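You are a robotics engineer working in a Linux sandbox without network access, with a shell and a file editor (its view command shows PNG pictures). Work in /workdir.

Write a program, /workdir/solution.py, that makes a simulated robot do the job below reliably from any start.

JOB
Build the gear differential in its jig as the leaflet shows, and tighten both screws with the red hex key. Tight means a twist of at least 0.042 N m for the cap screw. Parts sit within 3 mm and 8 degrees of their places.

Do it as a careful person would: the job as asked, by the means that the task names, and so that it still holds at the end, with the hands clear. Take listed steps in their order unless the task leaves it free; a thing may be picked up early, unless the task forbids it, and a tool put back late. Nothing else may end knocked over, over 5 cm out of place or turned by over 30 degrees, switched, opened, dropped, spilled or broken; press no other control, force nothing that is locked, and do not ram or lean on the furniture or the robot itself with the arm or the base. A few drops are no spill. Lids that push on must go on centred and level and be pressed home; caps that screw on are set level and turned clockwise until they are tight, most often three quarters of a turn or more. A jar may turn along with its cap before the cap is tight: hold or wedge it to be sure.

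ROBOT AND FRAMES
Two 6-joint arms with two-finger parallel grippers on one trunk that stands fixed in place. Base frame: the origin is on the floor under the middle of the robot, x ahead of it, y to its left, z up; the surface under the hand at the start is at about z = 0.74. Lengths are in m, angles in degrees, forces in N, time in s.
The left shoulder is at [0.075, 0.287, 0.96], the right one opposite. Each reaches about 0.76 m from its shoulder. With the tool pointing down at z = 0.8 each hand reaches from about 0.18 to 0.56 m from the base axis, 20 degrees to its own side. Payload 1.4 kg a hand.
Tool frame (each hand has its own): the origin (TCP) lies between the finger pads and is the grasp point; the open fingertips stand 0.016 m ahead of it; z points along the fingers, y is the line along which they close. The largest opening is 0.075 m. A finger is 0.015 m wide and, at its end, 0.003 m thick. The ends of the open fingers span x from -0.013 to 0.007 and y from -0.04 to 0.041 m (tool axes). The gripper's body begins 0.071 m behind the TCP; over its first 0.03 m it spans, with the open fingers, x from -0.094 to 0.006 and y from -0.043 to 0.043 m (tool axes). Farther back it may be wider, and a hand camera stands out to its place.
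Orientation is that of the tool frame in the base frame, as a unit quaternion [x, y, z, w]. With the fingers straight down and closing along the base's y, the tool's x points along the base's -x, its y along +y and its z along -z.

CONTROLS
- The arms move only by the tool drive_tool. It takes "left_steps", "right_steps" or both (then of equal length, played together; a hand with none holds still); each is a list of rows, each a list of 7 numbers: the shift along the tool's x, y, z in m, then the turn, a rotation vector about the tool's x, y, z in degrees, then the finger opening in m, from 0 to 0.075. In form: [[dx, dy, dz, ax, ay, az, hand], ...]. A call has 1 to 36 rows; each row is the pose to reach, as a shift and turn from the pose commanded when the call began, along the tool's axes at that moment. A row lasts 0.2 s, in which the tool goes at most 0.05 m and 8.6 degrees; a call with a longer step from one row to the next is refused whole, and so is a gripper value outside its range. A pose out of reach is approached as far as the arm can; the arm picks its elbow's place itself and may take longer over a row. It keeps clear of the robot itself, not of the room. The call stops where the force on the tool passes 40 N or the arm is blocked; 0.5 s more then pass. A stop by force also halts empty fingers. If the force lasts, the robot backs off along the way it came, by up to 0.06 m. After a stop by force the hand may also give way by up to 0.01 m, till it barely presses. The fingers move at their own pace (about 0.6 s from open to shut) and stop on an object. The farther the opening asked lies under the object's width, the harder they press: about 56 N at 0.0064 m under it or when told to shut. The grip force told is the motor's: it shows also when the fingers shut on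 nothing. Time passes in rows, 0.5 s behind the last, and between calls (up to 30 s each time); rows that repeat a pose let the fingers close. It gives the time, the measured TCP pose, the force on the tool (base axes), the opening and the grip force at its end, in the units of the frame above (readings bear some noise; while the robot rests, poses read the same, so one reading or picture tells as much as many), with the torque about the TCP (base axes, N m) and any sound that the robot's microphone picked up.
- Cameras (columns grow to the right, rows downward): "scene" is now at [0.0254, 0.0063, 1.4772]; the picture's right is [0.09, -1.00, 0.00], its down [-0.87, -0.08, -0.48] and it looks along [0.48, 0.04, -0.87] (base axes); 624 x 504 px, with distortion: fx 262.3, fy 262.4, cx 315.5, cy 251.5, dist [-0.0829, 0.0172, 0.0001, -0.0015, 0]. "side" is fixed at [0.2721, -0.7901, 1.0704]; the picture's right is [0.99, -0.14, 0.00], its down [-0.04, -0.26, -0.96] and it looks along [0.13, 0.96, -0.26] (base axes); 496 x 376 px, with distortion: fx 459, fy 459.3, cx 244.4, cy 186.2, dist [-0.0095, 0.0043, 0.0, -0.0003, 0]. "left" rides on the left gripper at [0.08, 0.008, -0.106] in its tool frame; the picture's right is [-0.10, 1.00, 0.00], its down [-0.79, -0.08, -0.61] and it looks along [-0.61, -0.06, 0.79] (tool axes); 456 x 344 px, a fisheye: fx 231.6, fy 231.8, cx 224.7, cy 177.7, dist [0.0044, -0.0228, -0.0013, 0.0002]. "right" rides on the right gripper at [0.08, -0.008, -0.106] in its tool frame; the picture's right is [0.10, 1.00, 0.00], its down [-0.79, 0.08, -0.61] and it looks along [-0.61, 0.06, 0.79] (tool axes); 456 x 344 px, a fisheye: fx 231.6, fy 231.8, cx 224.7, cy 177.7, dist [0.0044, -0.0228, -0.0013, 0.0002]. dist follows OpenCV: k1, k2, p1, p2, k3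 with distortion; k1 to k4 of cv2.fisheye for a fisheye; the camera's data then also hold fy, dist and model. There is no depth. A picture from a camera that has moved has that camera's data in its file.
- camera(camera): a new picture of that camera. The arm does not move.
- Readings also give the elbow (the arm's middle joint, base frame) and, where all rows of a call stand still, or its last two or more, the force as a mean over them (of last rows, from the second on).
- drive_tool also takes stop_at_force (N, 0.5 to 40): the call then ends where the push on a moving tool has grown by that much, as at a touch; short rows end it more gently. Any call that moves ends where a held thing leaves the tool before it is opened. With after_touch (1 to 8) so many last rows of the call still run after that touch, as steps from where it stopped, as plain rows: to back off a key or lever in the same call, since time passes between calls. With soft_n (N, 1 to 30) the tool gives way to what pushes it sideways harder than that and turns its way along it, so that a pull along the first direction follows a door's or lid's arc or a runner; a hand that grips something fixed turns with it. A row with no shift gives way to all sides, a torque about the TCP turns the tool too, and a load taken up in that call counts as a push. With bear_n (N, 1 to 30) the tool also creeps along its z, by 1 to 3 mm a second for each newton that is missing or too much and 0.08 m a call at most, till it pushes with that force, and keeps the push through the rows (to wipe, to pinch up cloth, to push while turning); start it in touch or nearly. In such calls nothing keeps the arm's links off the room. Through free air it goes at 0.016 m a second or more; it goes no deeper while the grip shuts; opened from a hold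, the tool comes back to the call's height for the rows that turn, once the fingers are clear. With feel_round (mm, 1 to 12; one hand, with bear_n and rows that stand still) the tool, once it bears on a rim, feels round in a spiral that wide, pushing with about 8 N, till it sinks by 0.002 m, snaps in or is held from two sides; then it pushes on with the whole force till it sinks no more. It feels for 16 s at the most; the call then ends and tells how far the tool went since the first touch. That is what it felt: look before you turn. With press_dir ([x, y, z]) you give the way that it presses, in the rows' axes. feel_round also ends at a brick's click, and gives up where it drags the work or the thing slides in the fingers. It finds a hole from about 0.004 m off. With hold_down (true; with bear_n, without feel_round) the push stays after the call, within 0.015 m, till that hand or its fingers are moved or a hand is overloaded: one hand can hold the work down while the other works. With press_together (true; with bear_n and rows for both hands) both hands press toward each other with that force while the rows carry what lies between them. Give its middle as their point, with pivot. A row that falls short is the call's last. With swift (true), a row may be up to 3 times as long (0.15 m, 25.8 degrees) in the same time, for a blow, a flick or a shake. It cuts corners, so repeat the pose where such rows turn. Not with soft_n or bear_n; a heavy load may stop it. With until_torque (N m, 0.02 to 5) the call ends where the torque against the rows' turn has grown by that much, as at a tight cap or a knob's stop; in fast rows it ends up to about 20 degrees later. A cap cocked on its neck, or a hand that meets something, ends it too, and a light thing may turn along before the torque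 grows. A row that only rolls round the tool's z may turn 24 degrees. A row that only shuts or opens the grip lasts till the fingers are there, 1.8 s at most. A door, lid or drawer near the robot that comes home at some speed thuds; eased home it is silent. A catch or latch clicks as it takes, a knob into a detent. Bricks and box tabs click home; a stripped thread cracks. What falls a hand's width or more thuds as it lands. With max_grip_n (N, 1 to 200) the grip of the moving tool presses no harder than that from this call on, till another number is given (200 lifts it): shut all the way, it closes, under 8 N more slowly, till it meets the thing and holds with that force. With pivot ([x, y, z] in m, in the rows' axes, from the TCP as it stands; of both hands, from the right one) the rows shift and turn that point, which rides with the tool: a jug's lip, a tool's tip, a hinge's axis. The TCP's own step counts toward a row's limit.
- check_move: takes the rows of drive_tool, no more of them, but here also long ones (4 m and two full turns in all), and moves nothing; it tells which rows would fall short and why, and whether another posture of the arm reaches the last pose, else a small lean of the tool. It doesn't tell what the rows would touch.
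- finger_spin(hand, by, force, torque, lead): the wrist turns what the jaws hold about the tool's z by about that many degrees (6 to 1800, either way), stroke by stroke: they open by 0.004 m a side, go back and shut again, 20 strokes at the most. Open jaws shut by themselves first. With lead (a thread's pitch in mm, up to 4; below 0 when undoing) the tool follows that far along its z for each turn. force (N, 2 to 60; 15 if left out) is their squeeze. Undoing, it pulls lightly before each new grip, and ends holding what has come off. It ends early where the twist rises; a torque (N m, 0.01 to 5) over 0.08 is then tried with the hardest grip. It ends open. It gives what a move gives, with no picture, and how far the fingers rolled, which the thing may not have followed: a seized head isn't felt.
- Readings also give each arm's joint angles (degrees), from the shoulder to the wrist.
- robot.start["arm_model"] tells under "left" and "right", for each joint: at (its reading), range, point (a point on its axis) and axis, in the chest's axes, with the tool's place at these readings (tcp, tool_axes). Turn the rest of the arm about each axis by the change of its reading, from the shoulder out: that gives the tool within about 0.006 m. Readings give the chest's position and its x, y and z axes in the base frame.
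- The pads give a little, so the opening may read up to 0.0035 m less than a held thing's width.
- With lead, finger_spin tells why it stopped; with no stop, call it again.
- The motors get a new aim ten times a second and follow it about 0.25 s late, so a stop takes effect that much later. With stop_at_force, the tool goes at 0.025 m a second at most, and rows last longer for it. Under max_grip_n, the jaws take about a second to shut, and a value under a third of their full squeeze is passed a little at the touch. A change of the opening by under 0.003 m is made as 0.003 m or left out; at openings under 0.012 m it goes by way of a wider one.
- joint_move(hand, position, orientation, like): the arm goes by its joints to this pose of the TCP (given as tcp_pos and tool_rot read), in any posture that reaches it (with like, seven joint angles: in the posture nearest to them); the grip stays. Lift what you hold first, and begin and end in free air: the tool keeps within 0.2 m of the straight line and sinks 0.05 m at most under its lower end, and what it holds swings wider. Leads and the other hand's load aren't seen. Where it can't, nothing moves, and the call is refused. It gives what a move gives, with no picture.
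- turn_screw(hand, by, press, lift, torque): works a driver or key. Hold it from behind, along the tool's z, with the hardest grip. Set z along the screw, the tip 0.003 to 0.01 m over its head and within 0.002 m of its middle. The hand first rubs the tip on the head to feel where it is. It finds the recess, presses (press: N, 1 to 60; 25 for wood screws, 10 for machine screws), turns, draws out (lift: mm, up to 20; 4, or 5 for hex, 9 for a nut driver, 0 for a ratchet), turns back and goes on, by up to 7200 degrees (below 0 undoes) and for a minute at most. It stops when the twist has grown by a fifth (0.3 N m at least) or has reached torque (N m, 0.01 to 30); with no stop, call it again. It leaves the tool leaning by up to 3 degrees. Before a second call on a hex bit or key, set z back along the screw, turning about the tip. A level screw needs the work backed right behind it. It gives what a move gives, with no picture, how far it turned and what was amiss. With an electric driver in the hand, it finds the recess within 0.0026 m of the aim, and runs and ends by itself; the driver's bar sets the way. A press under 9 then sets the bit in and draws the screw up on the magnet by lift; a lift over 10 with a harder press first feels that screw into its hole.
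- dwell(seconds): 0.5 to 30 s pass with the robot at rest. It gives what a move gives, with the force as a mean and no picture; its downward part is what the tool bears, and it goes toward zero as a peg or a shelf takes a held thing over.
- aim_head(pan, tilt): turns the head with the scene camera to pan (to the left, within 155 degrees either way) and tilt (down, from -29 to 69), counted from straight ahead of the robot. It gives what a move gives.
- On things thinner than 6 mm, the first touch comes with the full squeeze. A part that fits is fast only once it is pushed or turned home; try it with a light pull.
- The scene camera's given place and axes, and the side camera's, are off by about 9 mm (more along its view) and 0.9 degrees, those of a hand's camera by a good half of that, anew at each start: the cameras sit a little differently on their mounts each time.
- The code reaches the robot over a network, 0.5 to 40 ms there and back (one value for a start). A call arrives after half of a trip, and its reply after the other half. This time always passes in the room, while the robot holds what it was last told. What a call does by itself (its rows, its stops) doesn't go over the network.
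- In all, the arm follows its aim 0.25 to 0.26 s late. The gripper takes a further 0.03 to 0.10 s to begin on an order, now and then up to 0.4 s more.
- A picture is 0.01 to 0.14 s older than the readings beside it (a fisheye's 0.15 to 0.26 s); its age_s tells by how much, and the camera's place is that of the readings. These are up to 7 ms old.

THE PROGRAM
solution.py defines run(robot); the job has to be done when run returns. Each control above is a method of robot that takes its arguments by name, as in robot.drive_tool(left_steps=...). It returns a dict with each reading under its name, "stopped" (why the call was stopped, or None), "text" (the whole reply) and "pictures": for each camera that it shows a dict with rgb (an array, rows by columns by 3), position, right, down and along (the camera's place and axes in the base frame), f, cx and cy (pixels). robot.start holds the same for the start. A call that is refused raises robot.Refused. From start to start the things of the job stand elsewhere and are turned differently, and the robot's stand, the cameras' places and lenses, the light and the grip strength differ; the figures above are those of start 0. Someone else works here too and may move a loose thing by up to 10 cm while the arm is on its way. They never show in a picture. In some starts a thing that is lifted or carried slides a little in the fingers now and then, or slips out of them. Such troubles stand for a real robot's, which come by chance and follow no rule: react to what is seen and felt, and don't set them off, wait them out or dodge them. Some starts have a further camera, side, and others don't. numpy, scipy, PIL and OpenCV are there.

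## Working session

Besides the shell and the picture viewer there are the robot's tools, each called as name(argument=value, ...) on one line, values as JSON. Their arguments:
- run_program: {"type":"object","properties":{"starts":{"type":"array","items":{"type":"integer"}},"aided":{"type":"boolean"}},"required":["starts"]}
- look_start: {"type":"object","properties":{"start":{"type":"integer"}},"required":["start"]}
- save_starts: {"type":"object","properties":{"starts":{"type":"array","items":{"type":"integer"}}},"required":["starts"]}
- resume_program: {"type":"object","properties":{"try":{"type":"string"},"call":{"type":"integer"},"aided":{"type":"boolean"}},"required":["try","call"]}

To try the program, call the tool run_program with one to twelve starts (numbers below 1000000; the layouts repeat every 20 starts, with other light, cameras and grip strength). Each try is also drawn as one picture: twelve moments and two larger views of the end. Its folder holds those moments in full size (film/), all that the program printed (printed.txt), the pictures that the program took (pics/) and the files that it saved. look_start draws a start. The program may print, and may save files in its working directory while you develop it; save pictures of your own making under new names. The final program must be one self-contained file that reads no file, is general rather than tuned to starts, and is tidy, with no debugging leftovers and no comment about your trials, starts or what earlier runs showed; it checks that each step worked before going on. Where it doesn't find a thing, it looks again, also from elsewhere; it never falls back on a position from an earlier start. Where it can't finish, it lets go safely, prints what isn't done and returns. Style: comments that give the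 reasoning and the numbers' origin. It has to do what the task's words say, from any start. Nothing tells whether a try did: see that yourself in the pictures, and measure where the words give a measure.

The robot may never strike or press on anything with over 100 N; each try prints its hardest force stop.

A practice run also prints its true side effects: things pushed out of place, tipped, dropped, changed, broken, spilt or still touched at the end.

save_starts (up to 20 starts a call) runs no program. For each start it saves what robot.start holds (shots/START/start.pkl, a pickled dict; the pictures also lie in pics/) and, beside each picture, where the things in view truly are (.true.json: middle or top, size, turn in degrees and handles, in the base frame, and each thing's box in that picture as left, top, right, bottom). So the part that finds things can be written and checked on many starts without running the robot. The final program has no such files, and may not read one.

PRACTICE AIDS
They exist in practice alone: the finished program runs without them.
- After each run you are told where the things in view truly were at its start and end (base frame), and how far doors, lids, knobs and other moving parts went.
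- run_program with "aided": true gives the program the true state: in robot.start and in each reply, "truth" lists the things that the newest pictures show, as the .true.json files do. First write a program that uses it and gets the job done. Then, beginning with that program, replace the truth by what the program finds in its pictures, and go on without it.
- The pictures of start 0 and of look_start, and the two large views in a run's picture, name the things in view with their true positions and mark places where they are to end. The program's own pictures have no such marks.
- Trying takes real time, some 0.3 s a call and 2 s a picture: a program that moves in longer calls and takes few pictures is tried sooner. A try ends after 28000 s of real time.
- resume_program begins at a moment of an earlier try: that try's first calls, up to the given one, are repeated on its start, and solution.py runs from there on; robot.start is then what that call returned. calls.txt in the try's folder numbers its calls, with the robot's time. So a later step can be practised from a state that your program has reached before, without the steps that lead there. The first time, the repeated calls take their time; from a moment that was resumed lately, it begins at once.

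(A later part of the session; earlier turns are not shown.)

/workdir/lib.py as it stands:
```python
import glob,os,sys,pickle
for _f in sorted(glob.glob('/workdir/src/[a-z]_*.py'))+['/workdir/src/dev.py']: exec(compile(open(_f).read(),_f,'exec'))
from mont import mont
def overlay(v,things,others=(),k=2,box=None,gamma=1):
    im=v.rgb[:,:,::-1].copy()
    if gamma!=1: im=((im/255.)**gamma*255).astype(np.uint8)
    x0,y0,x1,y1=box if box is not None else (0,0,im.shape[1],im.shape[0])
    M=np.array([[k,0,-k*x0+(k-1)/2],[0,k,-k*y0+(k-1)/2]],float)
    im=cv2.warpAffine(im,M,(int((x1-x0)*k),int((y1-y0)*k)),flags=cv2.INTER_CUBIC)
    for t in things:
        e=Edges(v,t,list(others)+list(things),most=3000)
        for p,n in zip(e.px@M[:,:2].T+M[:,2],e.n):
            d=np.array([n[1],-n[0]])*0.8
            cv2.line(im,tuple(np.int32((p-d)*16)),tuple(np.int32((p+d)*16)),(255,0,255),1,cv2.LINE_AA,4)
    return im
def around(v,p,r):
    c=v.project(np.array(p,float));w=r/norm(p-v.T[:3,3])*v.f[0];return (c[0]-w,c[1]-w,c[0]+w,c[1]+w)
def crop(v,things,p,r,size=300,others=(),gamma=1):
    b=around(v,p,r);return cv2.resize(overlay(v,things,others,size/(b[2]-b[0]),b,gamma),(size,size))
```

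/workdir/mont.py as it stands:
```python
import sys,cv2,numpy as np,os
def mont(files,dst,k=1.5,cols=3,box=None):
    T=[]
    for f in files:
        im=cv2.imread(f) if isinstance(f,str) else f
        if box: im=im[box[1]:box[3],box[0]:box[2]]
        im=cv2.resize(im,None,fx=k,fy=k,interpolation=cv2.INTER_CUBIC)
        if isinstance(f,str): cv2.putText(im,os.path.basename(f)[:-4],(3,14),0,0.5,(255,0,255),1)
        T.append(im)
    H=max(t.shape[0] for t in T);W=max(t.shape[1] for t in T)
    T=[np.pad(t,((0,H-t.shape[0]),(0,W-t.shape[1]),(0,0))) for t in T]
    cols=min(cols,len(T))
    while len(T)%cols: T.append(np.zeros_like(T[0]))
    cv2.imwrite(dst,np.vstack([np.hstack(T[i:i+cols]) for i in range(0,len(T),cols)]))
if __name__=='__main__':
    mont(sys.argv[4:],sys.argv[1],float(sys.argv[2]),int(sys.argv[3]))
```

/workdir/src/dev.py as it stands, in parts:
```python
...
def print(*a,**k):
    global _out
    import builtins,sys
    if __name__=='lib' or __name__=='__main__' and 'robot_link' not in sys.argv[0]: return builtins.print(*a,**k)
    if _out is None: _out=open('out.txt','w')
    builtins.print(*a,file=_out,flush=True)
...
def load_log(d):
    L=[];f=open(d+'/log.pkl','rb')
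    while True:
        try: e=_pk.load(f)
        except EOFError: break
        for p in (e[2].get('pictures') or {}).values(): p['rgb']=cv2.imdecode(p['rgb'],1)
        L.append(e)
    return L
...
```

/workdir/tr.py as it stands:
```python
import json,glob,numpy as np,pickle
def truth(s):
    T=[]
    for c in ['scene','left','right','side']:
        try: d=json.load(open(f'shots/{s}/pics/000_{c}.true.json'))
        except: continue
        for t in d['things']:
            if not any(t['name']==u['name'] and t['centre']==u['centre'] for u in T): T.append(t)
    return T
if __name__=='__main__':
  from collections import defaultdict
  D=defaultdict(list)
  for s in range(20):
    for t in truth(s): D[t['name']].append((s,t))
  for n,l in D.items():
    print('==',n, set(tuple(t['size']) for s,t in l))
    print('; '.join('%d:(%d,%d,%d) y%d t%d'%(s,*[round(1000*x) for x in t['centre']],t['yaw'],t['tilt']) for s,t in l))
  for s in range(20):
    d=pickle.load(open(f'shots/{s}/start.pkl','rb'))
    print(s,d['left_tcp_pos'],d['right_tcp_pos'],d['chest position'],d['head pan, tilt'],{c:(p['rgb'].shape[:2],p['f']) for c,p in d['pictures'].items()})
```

```bash
cd /workdir && cat ks.sh; ls runs | tail -12; bash ks.sh 033_start61 | head -70
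```

```text
awk '/CHECKPOINT second screw/{f=1} f' runs/$1/out.txt | grep -vE "settle|^ look|spot|pose |watch.*[^P]$|route" | sed -E 's/\[[^]]*\] \[[^]]*\]$//; s/ +/ /g; s/ ex -?[0-9.]+//; s/ total [0-9]+//' | tr '\n' ' ' | sed 's/ stroke /\n#/g; s/hover \[[^]]*\]//g; s/lag //g; s/  */ /g' | cut -c1-${W:-330}
032_start61
032_start62
032_start64
032_start66
032_start67
032_start72
033_start61
033_start62
033_start64
033_start66
033_start67
033_start72
=== CHECKPOINT second screw call 616 t 1044.4 real 1758 cpu 148 MB 278 THING key found 0.91 [ 397.7 -228.5 793.6] tilt 0 yaw 94 | truth [-0.7 -0.5 1.4] tilt 0 yaw -85 plan key right 2.31 [ 16. 25. 110. 44. -7. -77.] [ 16. 24. 108. 47. -8. -78.] 0.029 lean 5 [ 0. 0. -4.] to [ 392. -215. 758.] tilt 0 gripped 0.0129 [-0.3 -0.2 -0.1
#0 miss 0 start 525 aim [-0.6 -0.1 0.1] touch [-0.8 -1.1 -1.8] 507 [-0.2 0.6 -1.9] 0.40 in 467 [ 1.8 -0.2 -2.3] 0.05 in 427 [ 2.6 -0.4 -2.2] -0.10 
#1 miss 1 start 467 aim [-0.7 -0.2 -0. ] touch [-0.7 -0.7 -2.3] 450 [ 2.7 -1.3 -3. ] 0.04 
#2 miss 2 start 490 aim [-1.1 -0.3 -0. ] touch [-0.6 -0.1 -1.9] 471 [ 0.4 -2.3 -1.9] 0.16 in 431 [ 0.3 -1.1 -2.4] 0.29 in 391 [ 1.2 -0. -1.4] 0.29 371 [ 1.6 0.6 -1. ] 0.24 351 [ 2.3 0.6 -0.9] 0.23 
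#3 miss 3 start 512 aim [-1.8 -0. -0.1] touch [-0.7 -0.6 -2.1] 491 [-0. 0.1 -1.9] 0.14 in 451 [ 1.2 0.1 -2.5] 0.12 in 411 [ 2.2 0.3 -2.6] 0.13 in 371 [ 3.4 0.3 -1.5] 0.34 
#4 miss 4 start 472 aim [-1.1 -0.2 -0.3] touch [-0.5 -1.1 -2.3] 453 [ 1.1 -2.3 -2.5] 0.14 
#5 miss 5 start 493 aim [-1.2 -0.3 -0.3] touch [-1.2 -0.1 -1.8] 472 [ 0.5 0.5 -2.1] 0.39 in 432 [ 1.8 1.8 -2.7] 0.12 
#6 miss 6 start 472 aim [-0.9 -0. -0.3] touch [-0.5 -0.5 -2.5] 452 [ 0.3 -2.1 -2.4] 0.36 in 412 [ 1.2 -1.2 -1.8] 0.21 in 372 [ 1.8 -0.6 -1.7] 0.41 in 332 [ 2.8 -0.5 -2. ] 0.20 observed [-0.5 0.1 -1. -0.3 -0. 0.2] at point [-0.5 0.1 -1. ] 
#7 miss 7 start 493 aim [-1.3 -0.3 -0.6] touch [-0.9 -1.5 -3.1] 474 [ 0.4 -3.2 -3.4] 0.39 
#8 miss 8 start 515 aim [-2.2 -0.1 -0.5] touch [-0.6 -0.7 -3.2] 495 [ 0.3 0.5 -3.6] 0.26 in 455 [ 2.2 0.7 -3.7] 0.36 in 415 [ 3.5 0.5 -3.7] 0.16 
#9 miss 9 start 515 aim [-2.3 0. -0.7] touch [-1.4 -1.2 -3.3] 499 [ 0.1 -0.5 -3.6] 0.35 in 459 [ 0.8 -0.7 -4. ] 0.36 in 419 [ 0.8 -0.1 -3.7] 0.23 in 379 [ 1.7 0.4 -2.8] 0.60 in 339 [ 2.4 0.2 -2.8] 0.39 in 299 [-2.1 0.2 -5.3] 0.58 in 295 [-0.4 -1.7 -5.3] -0.27 in truth [('cap', 0.813, -163.0, 0), ('red', 0.866, 117.0, 0)] 
#10 miss 0 start 476 aim [-0.7 -0.9 -2.3] touch [-0.4 -0.9 -2.7] 457 [ 1.9 -0.1 -5. ] 0.20 in 417 [ 2.2 -0.7 -4. ] 0.26 in 377 [ 1.8 -0.7 -4.1] 0.32 in 337 [ 1.2 -0.7 -4.3] 0.63 in 297 [-2.7 0.5 -4.2] 0.83 
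#11 miss 1 start 517 aim [-1.6 -1. -2.6] touch [-0.8 -1.4 -2.3] 497 [ 0.8 1.1 -3.4] 0.40 in 457 [ 1.9 0. -5.1] 0.23 in 417 [ 1.8 -0.6 -5. ] 0.23 in 377 [ 1.9 -0.8 -4.1] 0.30 in 337 [ 1.5 -0.8 -4.1] 0.56 in 297 [-2.7 0.4 -4.3] 0.62 
#12 miss 2 start 518 aim [-1.6 -0.6 -2.9] touch [-0.7 -0.8 -2.6] 502 [ 0.1 -0.1 -2.7] 0.22 in 462 [ 0.5 -0.7 -2.9] 0.24 in 422 [ 0.2 -0.9 -2.8] 0.33 in 382 [ 1.7 -1. -3.2] 0.19 in 342 [ 1.3 -0.8 -4.3] 0.49 in 302 [-2.5 0.5 -4.3] 0.89 
#13 miss 3 start 523 aim [-1.7 -1.4 -3.2] touch [-0.9 -1.1 -2.4] 506 [ 0.2 0.3 -2.6] 0.40 in 466 [ 0.7 -0.2 -2.8] 0.42 in 426 [ 0.8 0.3 -2.9] 0.27 in 386 [ 2.2 -0.1 -2.9] 0.26 in 346 [ 1.5 -0.5 -4.3] 0.47 in 306 [-2.3 1. -4.2] 0.57 in 295 [-0.3 -1. -4.4] -0.10 in truth [('cap', 0.811, -162.0, 0), ('red', 0.865, 118.0, 1)] 
#14 miss 0 start 476 aim [-1.1 -0.2 -4.3] touch [-0.9 -0.3 -1.9] 456 [-0.1 -2. -1.9] 0.48 in 416 [ 0.2 -0.7 -1.1] 0.22 396 [ 0.3 -0.3 -0.7] 0.14 376 [ 1.2 -0.5 -0.7] 0.22 356 [ 2. -1.5 -3.2] 0.26 in 316 [-1.2 -0.6 -3.6] 0.40 in 295 [-2.3 -0.3 -3.6] 0.62 in truth [('cap', 0.811, 34.0, 0), ('red', 0.865, 118.0, 1)] 
#15 miss 0 start 477 aim [-1.1 -0.7 -4.9] touch [-1.1 -1.1 -1.8] 456 [ 1.3 -1.1 -2. ] -0.01 in 416 [ 1.3 -0.9 -1.1] 0.41 396 [ 3.2 -0.5 -1.2] 0.13 
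#16 miss 1 start 496 aim [-1.2 -1.1 -4.9] touch [-1. -0.7 -1.4] 475 [ 0.4 -1.7 -1.5] 0.39 456 [ 0.9 -1.7 -1.5] 0.15 
#17 miss 2 start 496 aim [-1.3 -1. -4.9] touch [-0.3 -1. -1.4] 475 [ 0.2 -2.1 -1.5] 0.34 
#18 miss 3 start 515 aim [-1.8 -0.9 -4.9] touch [-0.1 -0.9 -1.7] 498 [ 0.9 0.8 -1.9] 0.23 in 458 [ 2.3 1. -2.2] -0.03 
#19 miss 4 start 498 aim [-1.3 -1. -5. ] touch [-1.1 -0.9 -1.8] 479 [ 0.3 -0.9 -2. ] -0.02 in 439 [ 0.5 -0.4 -2.3] 0.19 in 399 [ 1.5 0.5 -1.3] 0.16 379 [ 2.2 0.4 -0.8] 0.27 
#20 miss 5 start 479 aim [-0.9 -0.9 -5.1] touch [-0.4 -0.5 -2. ] 460 [ 0.6 -1.5 -1.9] 0.36 in 420 [ 0.6 0.1 -2.1] 0.26 in 380 [ 1.7 0.6 -1.5] 0.55 361 [ 3.2 -0.5 -3.4] 0.24 
#21 miss 6 start 521 aim [-1.7 -0.8 -5.1] touch [-1. 0.3 -1.8] 503 [ 1.4 0.3 -3.3] 0.18 in 463 [ 2.5 -0.5 -4.8] 0.19 observed [-0.1 -0.2 -0.3 -0.1 -0. 0.3] at point [-0.1 -0.2 -0.3] 
#22 miss 7 start 503 aim [-1.4 -1. -5.2] touch [-0.6 -1.3 -2.3] 486 [ 1.5 -0.2 -2.2] 0.32 in 446 [ 2.9 0.6 -5. ] 0.48 
#23 miss 8 start 486 aim [-0.8 -1.4 -5.2] touch [-0.9 -0.7 -2.3] 466 [ 1.5 -2.2 -2.3] 0.17 
#24 miss 9 start 506 aim [-1.4 -1.6 -5.2] touch [-0.8 -0.8 -1.9] 488 [ 1.4 1.6 -3.1] 0.32 in 448 [ 1.8 0.7 -4.8] 0.29 in 408 [ 3. -0.1 -4.1] 1.43 
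#25 miss 10 start 509 aim [-1.7 -1.2 -5.3] touch [-0.7 -0.5 -2.2] 490 [ 1.4 0.2 -4.6] 0.22 in 450 [ 3. -0.7 -4.7] 1.90 
#26 miss 11 start 492 aim [-1. -1.4 -5.3] touch [-0.1 -0.3 -2.1] 473 [ 2.6 -0.3 -2.3] 0.21 
#27 miss 12 start 513 aim [-1.5 -1.3 -5.3] touch [-0.7 -0.3 -2.1] 495 [ 2. -0.3 -3.5] 0.24 in 455 [ 3.1 -0.7 -5. ] 0.59 
#28 miss 13 start 495 aim [-1. -1.3 -5.4] touch [-0.7 -1. -1.9] 477 [ 2.4 -1.9 -2.2] 0.13 
#29 miss 14 start 517 aim [-1.5 -1.1 -5.4] touch [-1. -0.8 -2. ] 497 [ 1.5 0. -2.1] 0.35 in 457 [ 3.9 0.1 -4.8] 0.36 observed [-0.1 -0.6 0.2 -0.3 0.1 0.1] at point [-0.1 -0.6 0.2] 
#30 miss 15 start 498 aim [-1.1 -1.8 -5.4] touch [-1.9 -1.8 -1.6] 476 [ 1.1 -2. -2. ] 0.04 in 436 [ 4.5 -2.2 -6.1] 0.41 
#31 miss 16 start 477 aim [-0.6 -1.8 -5.4] touch [-0.9 -1. -2.1] 456 [ 0.5 -3.2 -2.3] 0.24 
#32 miss 17 start 497 aim [-0.9 -1.8 -5.4] touch [-0.9 -0.4 -2.1] 479 [ 2. 0.4 -4. ] -0.01 in 439 [ 3.2 0.3 -4.6] 2.39 
#33 miss 18 start 482 aim [-0.8 -1.4 -5.5] touch [-0.6 -0.7 -2. ] 461 [ 0.6 -2.4 -2.2] 0.46 
#34 miss 19 start 502 aim [-1.4 -1.4 -5.4] touch [-0.2 -0.1 -1.9] 482 [ 3.5 0.3 -3.3] 0.09 
#35 miss 20 start 522 aim [-2. -1.2 -5.4] touch [-0.8 -1. -1.8] 507 [ 1.8 -0.2 -4.3] 0.31 in 467 [ 3.2 -0.3 -4.6] 2.98 
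#36 miss 21 start 510 aim [-2.1 -1.1 -5.5] touch [-0.4 -1.3 -1.7] 491 [ 1.2 -1. -2. ] 0.28 in 451 [ 3. -0.6 -2.4] 0.42 
#37 miss 22 start 492 aim [-1.4 -1.2 -5.5] touch [-0.6 -0.5 -1.5] 473 [ 2. -0.9 -1.7] 0.04 in 433 [ 3.3 -0.4 -4.8] 0.16 observed [ 0.8 -1.6 1.1 -0.6 -0.3 0.2] at point [ 0.8 -1.6 1.1] 
#38 miss 23 start 473 aim [-0.8 -1. -5.5] touch [-0.3 -0.7 -1.2] 454 [ 3.4 -1.5 -1. ] -0.04 
#39 miss 24 start 494 aim [-1.1 -1.2 -5.6] touch [-0.5 -0.6 -0.9] 476 [ 2.2 -0.7 -0.9] 0.11 the first screw does not get tight; trying again sweep first screw right 295 525 observed [ 0.9 0. 0.2 0.2 -0.7 -0. ] at point [ 0.6 -0. 0.1] 
#0 miss 0 start 525 aim [-0.8 -1. -4.2] touch [-0.7 -0.8 -1.7] 510 [-0.2 1.5 -1.9] 0.73 in 490 [ 3.4 -0.1 -4.5] 0.41 
#1 miss 1 start 470 aim [-1.1 -1.2 -4.3] touch [-0.8 0.1 -2. ] 451 [ 2.7 -0.7 -2.9] 0.16 
#2 miss 2 start 491 aim [-1.3 -1.3 -4.3] touch [-0.8 -0.3 -1.7] 474 [ 3. -0. -2.4] 0.19 
#3 miss 3 start 514 aim [-2.1 -1. -4.3] touch [-1. -0.4 -1.6] 496 [ 1. 0.1 -1.7] 0.19 in 456 [ 3.8 -0.4 -4.6] 3.23 
#4 miss 4 start 499 aim [-1.8 -1.1 -4.3] touch [-1. -0.5 -1.5] 482 [ 2.3 -0.2 -4. ] 0.19 in 442 [ 3.2 -1.2 -4.5] 3.84 
#5 miss 5 start 485 aim [-1.1 -1.1 -4.4] touch [ 0.1 -0.5 -1.6] 466 [ 3.4 -0.4 -4.2] 0.23 
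#6 miss 6 start 506 aim [-1.5 -1.1 -4.4] touch [-0.5 -0.4 -1.6] 486 [ 2.7 -0.8 -2.7] 0.03 observed [-0.2 -1.1 0.4 -0.7 0.2 0. ] at point [-0.2 -1.1 0.4] 
#7 miss 7 start 466 aim [-0.4 -0.7 -4.4] touch [-1.1 -1.2 -1.5] 449 [ 2.4 -1.3 -2.8] 0.38 
#8 miss 8 start 490 aim [-1. -1.2 -4.4] touch [-0.7 -0.5 -1.4] 471 [ 3.2 0.6 -1.3] -0.27 
#9 miss 9 start 510 aim [-1.5 -1.1 -4.4] touch [-0.2 -0.2 -1.4] 494 [ 1. -0.3 -1.6] 0.21 474 [ 2.8 -1.3 -3.6] 0.06 glide off right [-0.294 0.824 -0.205 -0.383 -0.327 2.012] None t: 2194.0 
#10 miss 10 start 514 aim [-1. -0.4 -4.4] touch [ 2.2 -1.5 -2.6] 490 [ 2.9 -2.8 -3.8] 0.04 
#11 miss 11 start 470 aim [-0.9 -1. -4.4] touch [-0.5 -0.4 -1.8] 451 [ 2.2 -0.5 -2.9] 0.23 in 411 [ 3.2 -0.7 -3.3] 2.93 
#12 miss 12 start 514 aim [-1.5 -0.9 -4.4] touch [-0.7 -1.8 -1.2] 496 [ 0.4 -1.6 -1.3] 0.21 476 [ 3.1 -1.3 -1.4] 0.06 
#13 miss 13 start 516 aim [-1.5 -0.9 -4.4] touch [-1.1 -0.6 -1.5] 499 [ 0.2 -0.1 -1.3] 0.04 479 [ 3.1 0.2 -3.8] 0.48 
#14 miss 14 start 519 aim [-2. -1.4 -4.4] touch [-1.9 -2.5 -5.1] 504 [-0.3 -1.9 -5.4] 0.29 in 464 [-0.2 -2.3 -5.5] 0.27 in 424 [-1.2 -1.4 -5.5] 0.27 in 384 [-1.6 -0.3 -4.2] 0.34 in 344 [-2.1 -1.9 -4.1] 0.41 observed [-0.6 -0.2 -0.7 -0.3 0.1 0. ] at point [-0.6 -0.2 -0.7] 
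#15 miss 15 start 504 aim [-2. -1.6 -4.7] touch [-0.4 -0.6 -1.6] 488 [ 1.7 -0.2 -3.8] 0.06 in 448 [ 2.5 -0.7 -4.2] 3.96 
#16 miss 16 start 492 aim [-1.1 -1.2 -4.7] touch [-0.8 -0.9 -1.8] 474 [ 1.8 -0.8 -1.8] 0.11 in 434 [ 3.7 -0.9 -4.7] 4.03 
#17 miss 17 start 478 aim [-0.8 -0.9 -4.8] touch [-0.5 0.1 -1.9] 461 [ 2.7 -0. -4.3] 0.22 
#18 miss 18 start 501 aim [-1.2 -0.9 -4.8] touch [-1.2 -1.6 -1.6] 483 [ 1.2 -1.5 -1.6] 0.07 
#19 miss 19 start 523 aim [-1.4 -0.9 -4.8] touch [-1.2 -1. -1.8] 508 [-0. 0.4 -1.8] 0.36 in 468 [ 3.3 0.1 -4.4] 0.15 glide off right [-0.212 0.407 0.655 -1.229 -0.368 2.016] None t: 2418.9 
#20 miss 20 start 508 aim [-1.2 -0.8 -4.9] touch [ 0.6 0.2 -3.4] 484 [ 1.9 -0.9 -4.2] -0.20 in 444 [ 3.2 -1.5 -4.3] 4.03 
#21 miss 21 start 488 aim [-1.1 -1.6 -4.9] touch [-0.3 -0.4 -1.9] 463 [ 2.2 -0.3 -1.9] 0.28 in 423 [ 3.7 0.6 -4.8] 4.57 
#22 miss 22 start 468 aim [-0.5 -1. -5. ] touch [-0.9 0. -1.5] 453 [ 1.7 -0.8 -1.7] 0.13 in 413 [ 5.1 -0.9 -3.1] 5.17 observed [-0.5 -0.6 -0.5 -0.6 0. -0.1] at point [-0.5 -0.6 -0.5] 
#23 miss 23 start 518 aim [-1.7 -0.9 -4.9] touch [-1.1 -1.2 -2.5] 496 [ 1.3 -0.2 -2.5] 0.13 in 456 [ 1.8 0.6 -3.7] 0.12 in 416 [ 2.9 0.2 -4.8] 3.13 
#24 miss 24 start 519 aim [-2. -1.1 -5. ] touch [-0.2 -0.4 -3.4] 503 [ 0.6 0.6 -4.7] 0.23 in 463 [ 2.1 -0.4 -4.7] 4.84 in 443 [ 3.1 -0.2 -4.8] 5.54 the first screw does not get tight; trying again sweep first screw right 295 525 relocate 0.51 0.51 relocate 0.51 0.52 observed [-0.9 -0.8 0.8 -0.2 0.4 -0.1] at point [-0.7 -0.7 0.8]
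#0 miss 0 start 525 aim [-2. -1.1 -4.2] touch [-1.8 -1.6 -8.3] 508 [ -5.7 0.2 -19. ] 0.49 relocate 0.49 0.48 relocate 0.48 0.51 
#1 miss 1 start 489 aim [-2. -1.1 -4.3] touch [-1.6 -1.4 -4.9] 470 [ -3.3 -1.1 -15.6] 0.13 relocate 0.49 0.47 relocate 0.47 0.49 
#2 miss 2 start 510 aim [-2. -1.1 -4.3] touch [-1.4 -1.4 -5.8] 493 [ -2.4 -1.2 -15.9] 0.37 relocate 0.48 0.49 relocate 0.49 0.49 
#3 miss 3 start 473 aim [-2. -1.1 -4.3] touch [-1.8 -1.9 -5.1] 458 [ -3.8 -1.8 -14.4] 0.37 relocate 0.5 0.51 relocate 0.49 0.5 
```

```bash
cd /workdir && for s in 67 72; do echo == $s; grep -nE "trying again|robot's body|Not done|^plan|CHECKPOINT" runs/033_start$s/out.txt | cut -c1-260 | head -24; done; cat t23.py | head -40
```

```text
== 67
141:=== CHECKPOINT stock call 29 t 56.4 real 146 cpu 36 MB 293
151:plan case left 1.09 [-58.   0. 169.  -4. -42. -87.] [-47.  45.  81.  52.   1.  27.] 0.07 lean 0 [0. 0. 8.] to [354.  27. 769.] tilt 0
153:  [36 drive_tool]  | left hand out of reach, approached as far as the arm can: row 17 (row 17: the arm would meet the robot's body; short by 0.004 m and 2.0 degrees) ; left joints allow a turn about the tool's z of: [40.0
154:the left arm fell short; trying again
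168:plan case left 1.09 [-60.   5. 163.  -1. -43. -60.] [-49.  42.  87.  50.   1.  54.] 0.07 lean 0 [0. 0. 8.] to [354.  27. 769.] tilt 0
170:  [43 drive_tool]  | left hand out of reach, approached as far as the arm can: row 16 (row 16: the arm would meet the robot's body; short by 0.011 m and 3.0 degrees) ; left joints allow a turn about the tool's z of: [10.0
171:the left arm fell short; trying again
183:plan case left 1.13 [-82.  30. 161.  -2. -43.  75.] [-48.  44.  84.  51.   1.  40.] 0.07 lean 0 [0. 0. 8.] to [354.  27. 769.] tilt 0
185:  [52 drive_tool]  | left hand out of reach, approached as far as the arm can: row 30 (row 30: the arm would meet the robot's body; short by 0.004 m and 3.0 degrees) ; left joints allow a turn about the tool's z of: [0.0,
186:the left arm fell short; trying again
196:plan case left 1.28 [-75.  18. 164.  -8. -35.  59.] [-44.  37.  94.  37.   4.  14.] 0.07 lean 10 [ 0. -0.  8.] to [354.  27. 769.] tilt 0
198:  [61 drive_tool]  | left hand out of reach, approached as far as the arm can: row 16 (row 16: the arm would meet the robot's body; short by 0.012 m and 7.0 degrees) ; left joints allow a turn about the tool's z of: [0.0,
199:the left arm fell short; trying again
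209:plan case left 2.21 [-76.  26. 155.   2. -44.  24.] [-42.  46.  79.  53.   1. -14.] 0.063 lean 0 [0. 0. 8.] to [354.  27. 769.] tilt 0
211:  [70 drive_tool]  | left hand out of reach, approached as far as the arm can: row 24 (row 24: the arm would meet the robot's body; short by 0.008 m and 5.0 degrees) ; left joints allow a turn about the tool's z of: [20.0
212:the left arm fell short; trying again
213:Not done: five attempts failed
== 72
118:=== CHECKPOINT stock call 29 t 55.7 real 135 cpu 35 MB 293
129:plan case right 0.25 [48. 61. 58. 64. -0. 54.] [ 34.  50.  74.  59.  -1. -26.] 0.07 lean 0 [0. 0. 8.] to [406. -69. 769.] tilt 0
154:=== CHECKPOINT case call 71 t 154.3 real 271 cpu 43 MB 293
172:plan lower sun left 3.94 [ 13.  44. 113.  31.  32. -69.] [-49.  36. 100.   4.  -3.  -3.] 0.044 lean 40 [ 3.   0.  13.3] to [406. -69. 782.] tilt 0
200:=== CHECKPOINT lower sun call 113 t 231.1 real 409 cpu 50 MB 293
215:plan cross left 4.21 [-26.  62.  62.  40.  17.   8.] [-66.  30. 132. -22.  -5.  -5.] 0.044 lean 40 [-3.   0.  14.7] to [240. -60. 747.] tilt 0
228:  [138 drive_tool]  | left hand out of reach, approached as far as the arm can: row 19 (row 19: the arm would meet the robot's body; short by 0.022 m and 0.0 degrees) ; left joints allow a turn about the tool's z of: [60.0
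229:the left arm fell short; trying again
230:  [141 drive_tool]  | left hand out of reach, approached as far as the arm can: row 3 (row 3: the arm would meet the robot's body; short by 0.019 m and 0.0 degrees) ; left joints allow a turn about the tool's z of: [60.0, 
231:the left arm fell short; trying again
232:  [144 drive_tool]  | left hand out of reach, approached as far as the arm can: row 3 (row 3: the arm would meet the robot's body; short by 0.019 m and 0.0 degrees) ; left joints allow a turn about the tool's z of: [60.0, 
233:the left arm fell short; trying again
234:  [147 drive_tool]  | left hand out of reach, approached as far as the arm can: row 3 (row 3: the arm would meet the robot's body; short by 0.017 m and 1.0 degrees) ; left joints allow a turn about the tool's z of: [60.0, 
235:the left arm fell short; trying again
236:  [150 drive_tool]  | left hand out of reach, approached as far as the arm can: row 3 (row 3: the arm would meet the robot's body; short by 0.018 m and 1.0 degrees) ; left joints allow a turn about the tool's z of: [60.0, 
237:the left arm fell short; trying again
238:Not done: five attempts failed
from ds import *
from lib import _tm
from tr import truth
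class R:
    pass
def cell(s):
    r=R();r.start=pickle.load(open('shots/%d/start.pkl'%s,'rb'));c=Builder(r)
    for h in c.hands: h.q=h.joints_for(pointing([.25,math.copysign(.42,h.chain.base[1]),.98]))
    k=[i for i,x in enumerate(RUNS) if int(x[-2:])%20==s];T=truth(s)
    if k: T=dataset(RUNS[k[0]])[0]
    ns={v:k for k,v in TRUE_NAME.items()}
    for t in T:
        if 'leaflet' in t['name']: c.walls=[Thing('leaflet',Shape([Block("white", [(x, y, z) for z, front in ((0, -5), (280, 110)) for x, y in ((front, -220), (220, -220), (220, 220), (front, 220))])],20),frame([t['centre'][0]-.096,t['centre'][1],TABLE],rz((t['yaw']+90)*RAD)))]
        for m in MARKS:
            if m in t['name']: c.world.put(Thing(m,SHAPES[m],frame([*t['centre'][:2],TABLE],rz((t['yaw']+90)*RAD))),spread(1,1))
    if k: al=dev_load('/tmp/found%d.pkl'%k[0])
    else: al=[Thing(ns[t['name']],SHAPES[ns[t['name']]],frame(t['centre'],rz(t['yaw']*RAD)@rx(t['tilt']*RAD))@frame(-SHAPES[ns[t['name']]].mid)) for t in T if t['name'] in ns]
    for th in sorted(al,key=lambda t:-t.T[2,2]):
        n=[n for n in KIND if KIND[n]==th.name and n not in c.things]
        if th.name=='sun' and th.T[2,2]<-.5: n=n[-1:]
        c.world.put(Thing(n[0],th.shape,th.T),spread(1,1))
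    return c
if __name__=='__main__':
  for s in map(int,sys.argv[1:]):
    c=cell(s)
    if 'jig' not in c.things: continue
    o=[]
    for name,fit in FITS.items():
        t0=_tm.time()
        if name in c.things:
            th=c.things[name];seats=[lifted(c.seat(name,f),fit.drop) for f in range(fit.folds)]
            f=c.plan(th,c.placing(seats,c.headroom(name)-fit.drop))
            o.append('%s/%d '%(name[:7],math.acos(np.clip(th.T[2,2],-1,1))/RAD)+('NONE' if f is None else '%s%.1f L%d%s'%(f[1].name[0],f[0],round(math.acos(min(1,abs(f[2][2,2])))/RAD),'*'*int(norm(apply(inv(f[2]),HOLDS[name].point)-[0,0,.016-HOLDS[name].past])>1e-4)))+' %.0fs'%(_tm.time()-t0))
        c.world.put(Thing(name,SHAPES[KIND[name]],c.seat(name)),spread(1,1));c.done.append(name)
    print(s,(c.things['jig'].T[:2,3]*1e3).round(),' | '.join(o),flush=True)
```

```bash
cd /workdir && grep -nE "trying again|Not done|^plan|CHECKPOINT|THING|inspect|stop|sound|set down|gripped|home" runs/033_start64/out.txt | cut -c1-200 | sed -n 12,60p
```

```text
144:=== CHECKPOINT stock call 29 t 60.0 real 155 cpu 39 MB 292
153:  THING case found 0.78 [436.   43.9 766. ] tilt 87 yaw 36 | truth [-1.   0.1  0. ] tilt 87 yaw 11
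154:plan case right 3.36 [ 30.  48. 101.  -1. -41. -55.] [ 24.  61.  77.  66. -33.  57.] 0.07 lean 35 [ 0. -0.  8.] to [340. -40. 740.] tilt 0
162:gripped 0.0533 [-0.7  0.1  0.9 -1.1 -0.9 -0.6]
173:   set down [ 0.6 -2.   0.5 -0.5 -0.2  0.2]
183:  THING case found 0.95 [334.3 -34.8 760.6] tilt 0 yaw 115 | truth [-1.3 -0.2  1.4] tilt 0 yaw -65
184:plan case right 1.15 [ 41.  36. 105.  28.  -2.  -1.] [30. 68. 41. 63.  2. 12.] 0.07 lean 15 [-0.  0.  8.] to [513. -38. 768.] tilt 0
192:gripped 0.0529 [ 0.1  0.2  0.3 -0.1  0.1  0. ]
209:   home [-1.4 -1.   6.1  0.2  0.3  2. ] [-3.2 -2.   0.4]
213:   inspect 0: 0.64 [-0.2 -0.1 -0.1 -0.2  0.2  0. ]
214:  THING case placed [505.3 -29.8 790.5] tilt 0 yaw 90 | truth [-0.3 -0.2  0.5] tilt 0 yaw -90
215:=== CHECKPOINT case call 115 t 225.7 real 430 cpu 54 MB 292
227:  THING lower sun found 0.98 [465.9 319.9 758.3] tilt 0 yaw 1 | truth [-0.9  0.1  0.7] tilt 0 yaw -108
228:plan lower sun left 3.01 [  3.  30. 116.   8.   2.   5.] [-37.  56.  58.  40.  -2.  -3.] 0.044 lean 25 [ 0.   0.  11.5] to [513. -38. 782.] tilt 0
236:gripped 0.0263 [-0.   0.1 -1.   0.3 -0.4 -0.1]
251:   home [-0.4  0.1 22.4  0.   0.1 -0. ] [-1.2  1.  -1.2]
255:   inspect 0: 0.10 [-0.1  0.3  0.9  2.   2.4  0. ]
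256:   inspect 4: 0.09 [-1.   0.4  3.3  1.8  1.   0. ]
257:   inspect 9: 0.07 [-0.9 -0.2  7.2  0.1 -3.   0. ]
258:   inspect 14: 0.05 [-0.7 -0.3 11.1 -1.6 -6.2 -0. ]
259:   inspect 19: 0.02 [ 0.2  0.4 19.4  2.9 -1.1  0. ]
260:   inspect 24: 0.04 [-0.   0.9 25.5  6.5 -0.6 -0. ]
261:   inspect 29: 0.14 [ 0.   1.4 33.2  1.2 10.6  0. ]
262:  THING lower sun placed [505.5 -29.8 777.2] tilt 0 yaw -30 | truth [-20.5  -6.2  44.8] tilt 2 yaw -116 BAD
376:=== CHECKPOINT lower sun call 215 t 436.0 real 902 cpu 96 MB 372
398:  THING cross found 0.71 [546.  164.1 754.1] tilt 0 yaw 10 | truth [-0.   0.9  0.9] tilt 0 yaw -80
399:plan cross left 3.68 [-16.  54.  73.  34.  -8. -22.] [-36.  65.  40.  55.   5.  12.] 0.044 lean 20 [ 3.   0.  14.7] to [513. -38. 806.] tilt 0
407:gripped 0.0266 [-0.4 -0.1  0.9  0.1 -0.2 -0.1]
422:   home [ -0.1   0.2   2.2   0.1  -0.3 179.9] [ 0.3  0.3 -0.4]
425:   inspect 0: 0.14 [ 2.   2.1  2.3 -0.2 -2.1 -1.9]
426:   inspect 4: 0.13 [ 1.8  2.3  3.5 -1.5 -3.9 -2.3]
427:   inspect 9: 0.12 [-2.5  2.1  6.4  0.4 -3.8  2.2]
428:  THING cross placed [505.5 -29.8 800. ] tilt 0 yaw 135 | truth [  3.5  -0.2 -12. ] tilt 11 yaw -134 BAD
458:=== CHECKPOINT cross call 323 t 657.5 real 1179 cpu 133 MB 372
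467:  THING upper sun found 0.80 [548.2 228.9 766.3] tilt 180 yaw 180 | truth [-0.2  1.1  0.7] tilt 180 yaw -90
468:plan upper sun left 1.31 [-9. 46. 88. 21. -3. -5.] [-37.  56.  54.  44.  -2.  -3.] 0.024 lean 25 [0. 0. 8.] to [513. -38. 843.] tilt 0
476:gripped 0.0067 [-0.4 -0.  -0.9  0.  -0.3 -0.1]
488:   home [-2.2  0.9 -7.1  0.5  0.9  0. ] [ 2.  -1.  -1.5]
491:   inspect 0: 0.22 [-1.1  0.2 -5.2  0.7 -1.2 -0. ]
492:   inspect 4: 0.15 [-3.2  0.   1.8  0.7 -5.1 -0. ]
493:  THING upper sun placed [505.5 -29.8 822.8] tilt 180 yaw 150 | truth [ -4.5  -0.2 -11.8] tilt 177 yaw -118 BAD
615:=== CHECKPOINT upper sun call 421 t 859.6 real 1426 cpu 169 MB 372
626:  THING gasket found 0.99 [ 444.2 -199.3  756.8] tilt 0 yaw 1 | truth [-0.2 -0.7  1.2] tilt 0 yaw -89
627:plan gasket right 3.52 [ 23.  51.  82.  55.   7. -70.] [ 22.  61.  51.  69. -11. 111.] 0.07 lean 10 [-0.  -0.  14.5] to [513. -38. 810.] tilt 0
636:gripped 0.0536 [-0.3  0.4  0.3  0.3  0.3  0.1]
648:   home [-0.5 -1.  -2.6  0.2  0.7 89.8] [2.  0.9 0. ]
651:   inspect 0: 0.10 [-2.4 -2.  -2.2  0.5 -4.8 -0.1]
652:   inspect 4: 0.10 [-2.2 -1.6 -0.1  2.9 -9.7 -0.1]
653:  THING gasket placed [505.5 -29.8 807.5] tilt 0 yaw 90 | truth [-0.5 -2.2 -9.5] tilt 9 yaw 89 BAD
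```

```bash
cd /workdir && sed -n '193,214p;237,266p' runs/033_start64/out.txt | cut -c1-230; ls runs/033_start64; grep -n "" runs/033_start64/calls.txt | sed -n 150,160p | cut -c1-160
```

```text
 look 82 right flange board 0.92|jig 0.85|gear board 0.94|case 0.49 [-0.2 -0.4  0.1 -0.1 -0.3 -0.1] v1.8 m1 
 look 84 right flange board 0.94|jig 0.89|gear board 0.85 
in hand 0.0529 [ 0.5 -0.1  0.3  0.3 -0.3  0. ]
   relocate 0.17 0.91
 look 86 right jig 0.81|flange board 0.98|gear board 0.93 
glide off right [-0.066 -1.457 -2.194 -0.259  0.129 -0.173] None t: 188.0

   relocate 0.03 0.88
 look 88 right jig 0.72|flange board 0.99|gear board 0.93 
  settle 7 [-0.7  -0.67  1.78 -0.6  -0.22 -0.26]
 look 97 right jig 0.69|flange board 0.98|gear board 0.94 [ 0.7  0.8 -2.3 -0.4  0.9 -0.2] v0.7 m27 
  settle 7 [ 2.73  1.16  3.47 -1.07  0.51 -0.33]
   hover 0 [-1.  -0.3 13.7  1.  -0.6  0. ]
 touch [-4.  -1.9  8.3  0.5  0.3  0. ]
 down [ 2.1  1.5 12.9  0.6 -0.6  0.1] [ 1.2  0.1 -0.4]
   twist [-1.9 -0.7  6.   0.1  0.4  2.5] [-2.4 -1.5  1.4]
   home [-1.4 -1.   6.1  0.2  0.3  2. ] [-3.2 -2.   0.4]
   relocate 0.46 0.89
 look 113 right jig 0.74|gear board 0.97|flange board 0.95|case 0.71 [ 0.4  0.  -0.4  0.   0.1 -0.3] v1.4 m0 
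 look 115 right jig 0.73|gear board 0.90|case 0.62 [ 0.6  0.8 -0.5 -0.2  0.2  0.1] v0.8 m5 
   inspect 0: 0.64 [-0.2 -0.1 -0.1 -0.2  0.2  0. ]
  THING case placed [505.3 -29.8 790.5] tilt 0 yaw 90 | truth [-0.3 -0.2  0.5] tilt 0 yaw -90
 look 133 left gear board 0.94|jig 0.92|lower sun 0.39 [-0.1 -0.1  0.1 -0.4  1.1  0. ] v1.4 m1 
 look 135 left gear board 0.95|jig 0.94 
in hand 0.0263 [-0.9  0.  -0.8  0.3  1.4 -0.2]
 look 137 left gear board 0.92|jig 0.71|flange board 0.95|case 0.71 
 look 139 left gear board 0.96|jig 0.73|case 0.66|flange board 0.95 
   watch 0.26 0.44 [ 2.6 -1.8  0.  -6.2 -8.2 -0.3] (np.int64(868), np.float64(0.16474654377880185)) 
   watch 0.26 0.26 [-4.2  2.4  0.6  9.8 16.8  0.1] None 
  settle gives up 2 [ 0.33 -0.11 -1.04 -0.18  0.27 -0.12]
 look 142 left gear board 0.96|jig 0.68|case 0.66|flange board 0.95 
   watch 0.30 0.49 [ 2.8 -1.7  0.1 -6.  -8.6 -0.3] (np.int64(868), np.float64(0.10138248847926268)) 
  settle gives up 3 [-0.01 -0.1  -1.06 -0.21  0.48 -1.05]
   hover 0 [ 0.6 -0.4 33.4  0.2 -0.5  1. ]
 touch [-1.6  0.6 26.   0.6  0.2  1. ]
 down [-0.4  0.1 22.4  0.   0.1 -0. ] [-1.2  1.  -1.2]
   home [-0.4  0.1 22.4  0.   0.1 -0. ] [-1.2  1.  -1.2]
   relocate 0.45 0.0
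 look 151 left jig 0.58|case 0.05|flange board 0.70|lower sun 0.11 [ 0.3  0.6  1.2  0.   0.1 -0. ] v1.3 m2 
 look 153 left gear board 0.97|jig 0.71|flange board 0.94|case 0.05|lower sun 0.00 [-0.  0.  0. -0.  0. -0.] v1.1 m0 
   inspect 0: 0.10 [-0.1  0.3  0.9  2.   2.4  0. ]
   inspect 4: 0.09 [-1.   0.4  3.3  1.8  1.   0. ]
   inspect 9: 0.07 [-0.9 -0.2  7.2  0.1 -3.   0. ]
   inspect 14: 0.05 [-0.7 -0.3 11.1 -1.6 -6.2 -0. ]
   inspect 19: 0.02 [ 0.2  0.4 19.4  2.9 -1.1  0. ]
   inspect 24: 0.04 [-0.   0.9 25.5  6.5 -0.6 -0. ]
   inspect 29: 0.14 [ 0.   1.4 33.2  1.2 10.6  0. ]
  THING lower sun placed [505.5 -29.8 777.2] tilt 0 yaw -30 | truth [-20.5  -6.2  44.8] tilt 2 yaw -116 BAD
 look 156 right flange board 0.67|jig 0.73|gear board 0.92|case 0.11 
 look 158 right flange board 0.91|jig 0.69|gear board 0.93|case 0.06 
 look 160 right flange board 0.92|jig 0.79|gear board 0.94|case 0.08 
 look 162 right flange board 0.94|jig 0.85|gear board 0.96|case 0.10 
calls.txt
cp_case.pkl
cp_cross.pkl
cp_first_screw.pkl
cp_gasket.pkl
cp_lower_sun.pkl
cp_ring.pkl
cp_stock.pkl
cp_upper_sun.pkl
film
film.png
log.pkl
out.txt
pics
printed.txt
solution.py
v
150:150 287.4 s drive_tool
151:151 287.4 s camera
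152:152 291.7 s drive_tool
153:153 291.7 s camera
154:154 297.3 s drive_tool
155:155 301.7 s drive_tool
156:156 301.7 s camera
157:157 305.0 s drive_tool
158:158 305.0 s camera
159:159 308.1 s drive_tool
160:160 308.2 s camera
```

```bash
cd /workdir && python3 show.py 033_start64 137 139 142 151 153 156 -r 70 -n -t case -s 400 -c 3; python3 - <<'E'
from lib import *
L=load_log('runs/033_start64')
for i in list(range(85,113))+list(range(143,154)):
    n,k,r,_=L[i]
    if n=='drive_tool':
        h='right' if 'right_steps' in k else 'left'
        print(i,n,len(k[h+'_steps']),r['t'],r[h+'_joint angles'],r[h+'_opening'],r[h+'_tcp_pos'])
E
```

```text
[137, 139, 142, 151, 153, 156]
85 drive_tool 13 185.3 [29.4, 69.6, 0.0, 31.7, 71.9, 91.6, 12.2] 0.0529 [0.4976, -0.0475, 0.8186]
87 drive_tool 9 188.0 [29.5, 69.2, 0.0, 32.3, 71.2, 91.7, 11.7] 0.0529 [0.4988, -0.0466, 0.8192]
89 drive_tool 6 190.1 [29.5, 69.0, 0.0, 32.8, 68.1, 91.0, 11.8] 0.0529 [0.5078, -0.0396, 0.8191]
90 drive_tool 3 191.2 [29.5, 68.8, 0.0, 33.2, 67.9, 91.0, 11.4] 0.0529 [0.5076, -0.04, 0.8191]
91 drive_tool 3 192.3 [29.4, 69.3, 0.0, 32.2, 68.5, 91.2, 12.0] 0.0529 [0.5089, -0.0403, 0.8193]
92 drive_tool 3 193.5 [29.4, 69.8, 0.0, 31.1, 69.0, 91.1, 11.6] 0.0529 [0.5094, -0.0401, 0.8192]
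93 drive_tool 3 194.6 [29.4, 70.2, 0.0, 30.4, 69.9, 90.7, 11.6] 0.0529 [0.5077, -0.04, 0.8198]
94 drive_tool 3 195.7 [29.4, 71.0, 0.0, 28.7, 70.8, 90.8, 11.6] 0.0529 [0.5084, -0.0398, 0.8199]
95 drive_tool 3 196.8 [29.4, 71.1, 0.0, 28.6, 70.8, 90.8, 11.6] 0.0529 [0.5083, -0.0395, 0.8198]
96 drive_tool 3 198.0 [29.4, 71.9, 0.0, 26.8, 71.7, 90.9, 11.9] 0.0529 [0.5094, -0.0389, 0.82]
98 drive_tool 5 199.9 [29.4, 72.1, 0.0, 27.4, 70.3, 91.3, 11.9] 0.0529 [0.5126, -0.0383, 0.815]
99 drive_tool 5 201.4 [29.4, 70.6, 0.0, 29.8, 68.7, 91.3, 12.1] 0.0529 [0.5134, -0.0378, 0.8183]
100 drive_tool 3 202.6 [29.4, 69.2, 0.0, 32.3, 68.0, 91.3, 12.3] 0.0529 [0.511, -0.0399, 0.8192]
101 drive_tool 3 203.7 [29.3, 68.2, 0.0, 34.3, 66.5, 91.1, 11.9] 0.0529 [0.5112, -0.0401, 0.8192]
102 drive_tool 3 204.8 [29.3, 67.3, 0.0, 36.3, 65.4, 90.8, 11.9] 0.0529 [0.5099, -0.0398, 0.8188]
103 drive_tool 5 206.4 [29.3, 66.9, 0.0, 37.0, 64.6, 90.8, 11.7] 0.0529 [0.5111, -0.0392, 0.8189]
104 drive_tool 3 207.5 [29.3, 66.9, 0.0, 36.8, 64.5, 90.8, 11.6] 0.0529 [0.5119, -0.0385, 0.8197]
105 drive_tool 3 208.6 [29.4, 67.3, 0.0, 36.0, 64.9, 91.0, 11.9] 0.0529 [0.5127, -0.0382, 0.8201]
106 drive_tool 2 209.5 [29.4, 68.0, 0.0, 35.7, 65.4, 91.0, 11.9] 0.0529 [0.5102, -0.0394, 0.8148]
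107 drive_tool 7 211.4 [29.5, 69.3, 0.0, 32.3, 66.6, 91.4, 11.9] 0.0529 [0.5153, -0.0364, 0.819]
108 drive_tool 2 212.4 [29.5, 69.9, 0.0, 32.6, 66.8, 90.7, 9.5] 0.0529 [0.5122, -0.0382, 0.8123]
109 drive_tool 7 214.3 [29.4, 69.5, 0.0, 33.2, 66.3, 90.8, 10.0] 0.0529 [0.5126, -0.0386, 0.8123]
110 drive_tool 5 216.0 [29.4, 69.7, 0.0, 32.8, 66.5, 90.8, 10.0] 0.0599 [0.5129, -0.0384, 0.8123]
111 drive_tool 9 218.4 [29.5, 67.9, 0.0, 29.5, 71.3, 90.8, 10.0] 0.0599 [0.51, -0.0399, 0.8425]
112 drive_tool 10 221.2 [32.1, 57.4, 0.0, 46.5, 62.3, 106.2, 42.2] 0.0747 [0.5112, -0.0388, 0.8593]
143 drive_tool 3 269.1 [37.0, 54.2, 0.0, 60.3, 38.3, 92.4, 3.4] 0.0263 [0.504, -0.0287, 0.8332]
144 drive_tool 3 270.3 [37.0, 54.2, 0.0, 60.3, 38.3, 92.4, 2.9] 0.0263 [0.5039, -0.0287, 0.8332]
145 drive_tool 5 271.8 [37.0, 54.2, 0.0, 60.3, 38.3, 93.0, 4.0] 0.0263 [0.5042, -0.0284, 0.8333]
146 drive_tool 2 272.7 [37.1, 55.0, 0.0, 60.4, 38.3, 92.9, 4.0] 0.0263 [0.5025, -0.0277, 0.826]
147 drive_tool 8 274.9 [36.8, 54.9, 0.0, 61.6, 36.7, 92.0, 3.0] 0.0263 [0.5035, -0.0278, 0.8224]
148 drive_tool 5 281.2 [36.8, 54.9, 0.0, 61.5, 36.7, 92.0, 3.0] 0.0285 [0.5037, -0.0279, 0.8225]
149 drive_tool 10 283.7 [37.0, 50.7, 0.0, 60.9, 42.9, 92.2, 3.2] 0.0285 [0.4924, -0.0203, 0.8573]
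150 drive_tool 14 287.4 [44.7, 51.0, 0.0, 65.5, 39.5, 94.7, -43.5] 0.0289 [0.474, -0.0474, 0.8407]
152 drive_tool 16 291.7 [39.7, 54.7, 0.0, 50.6, 52.6, 100.3, 22.8] 0.0289 [0.4845, -0.0351, 0.8673]
```

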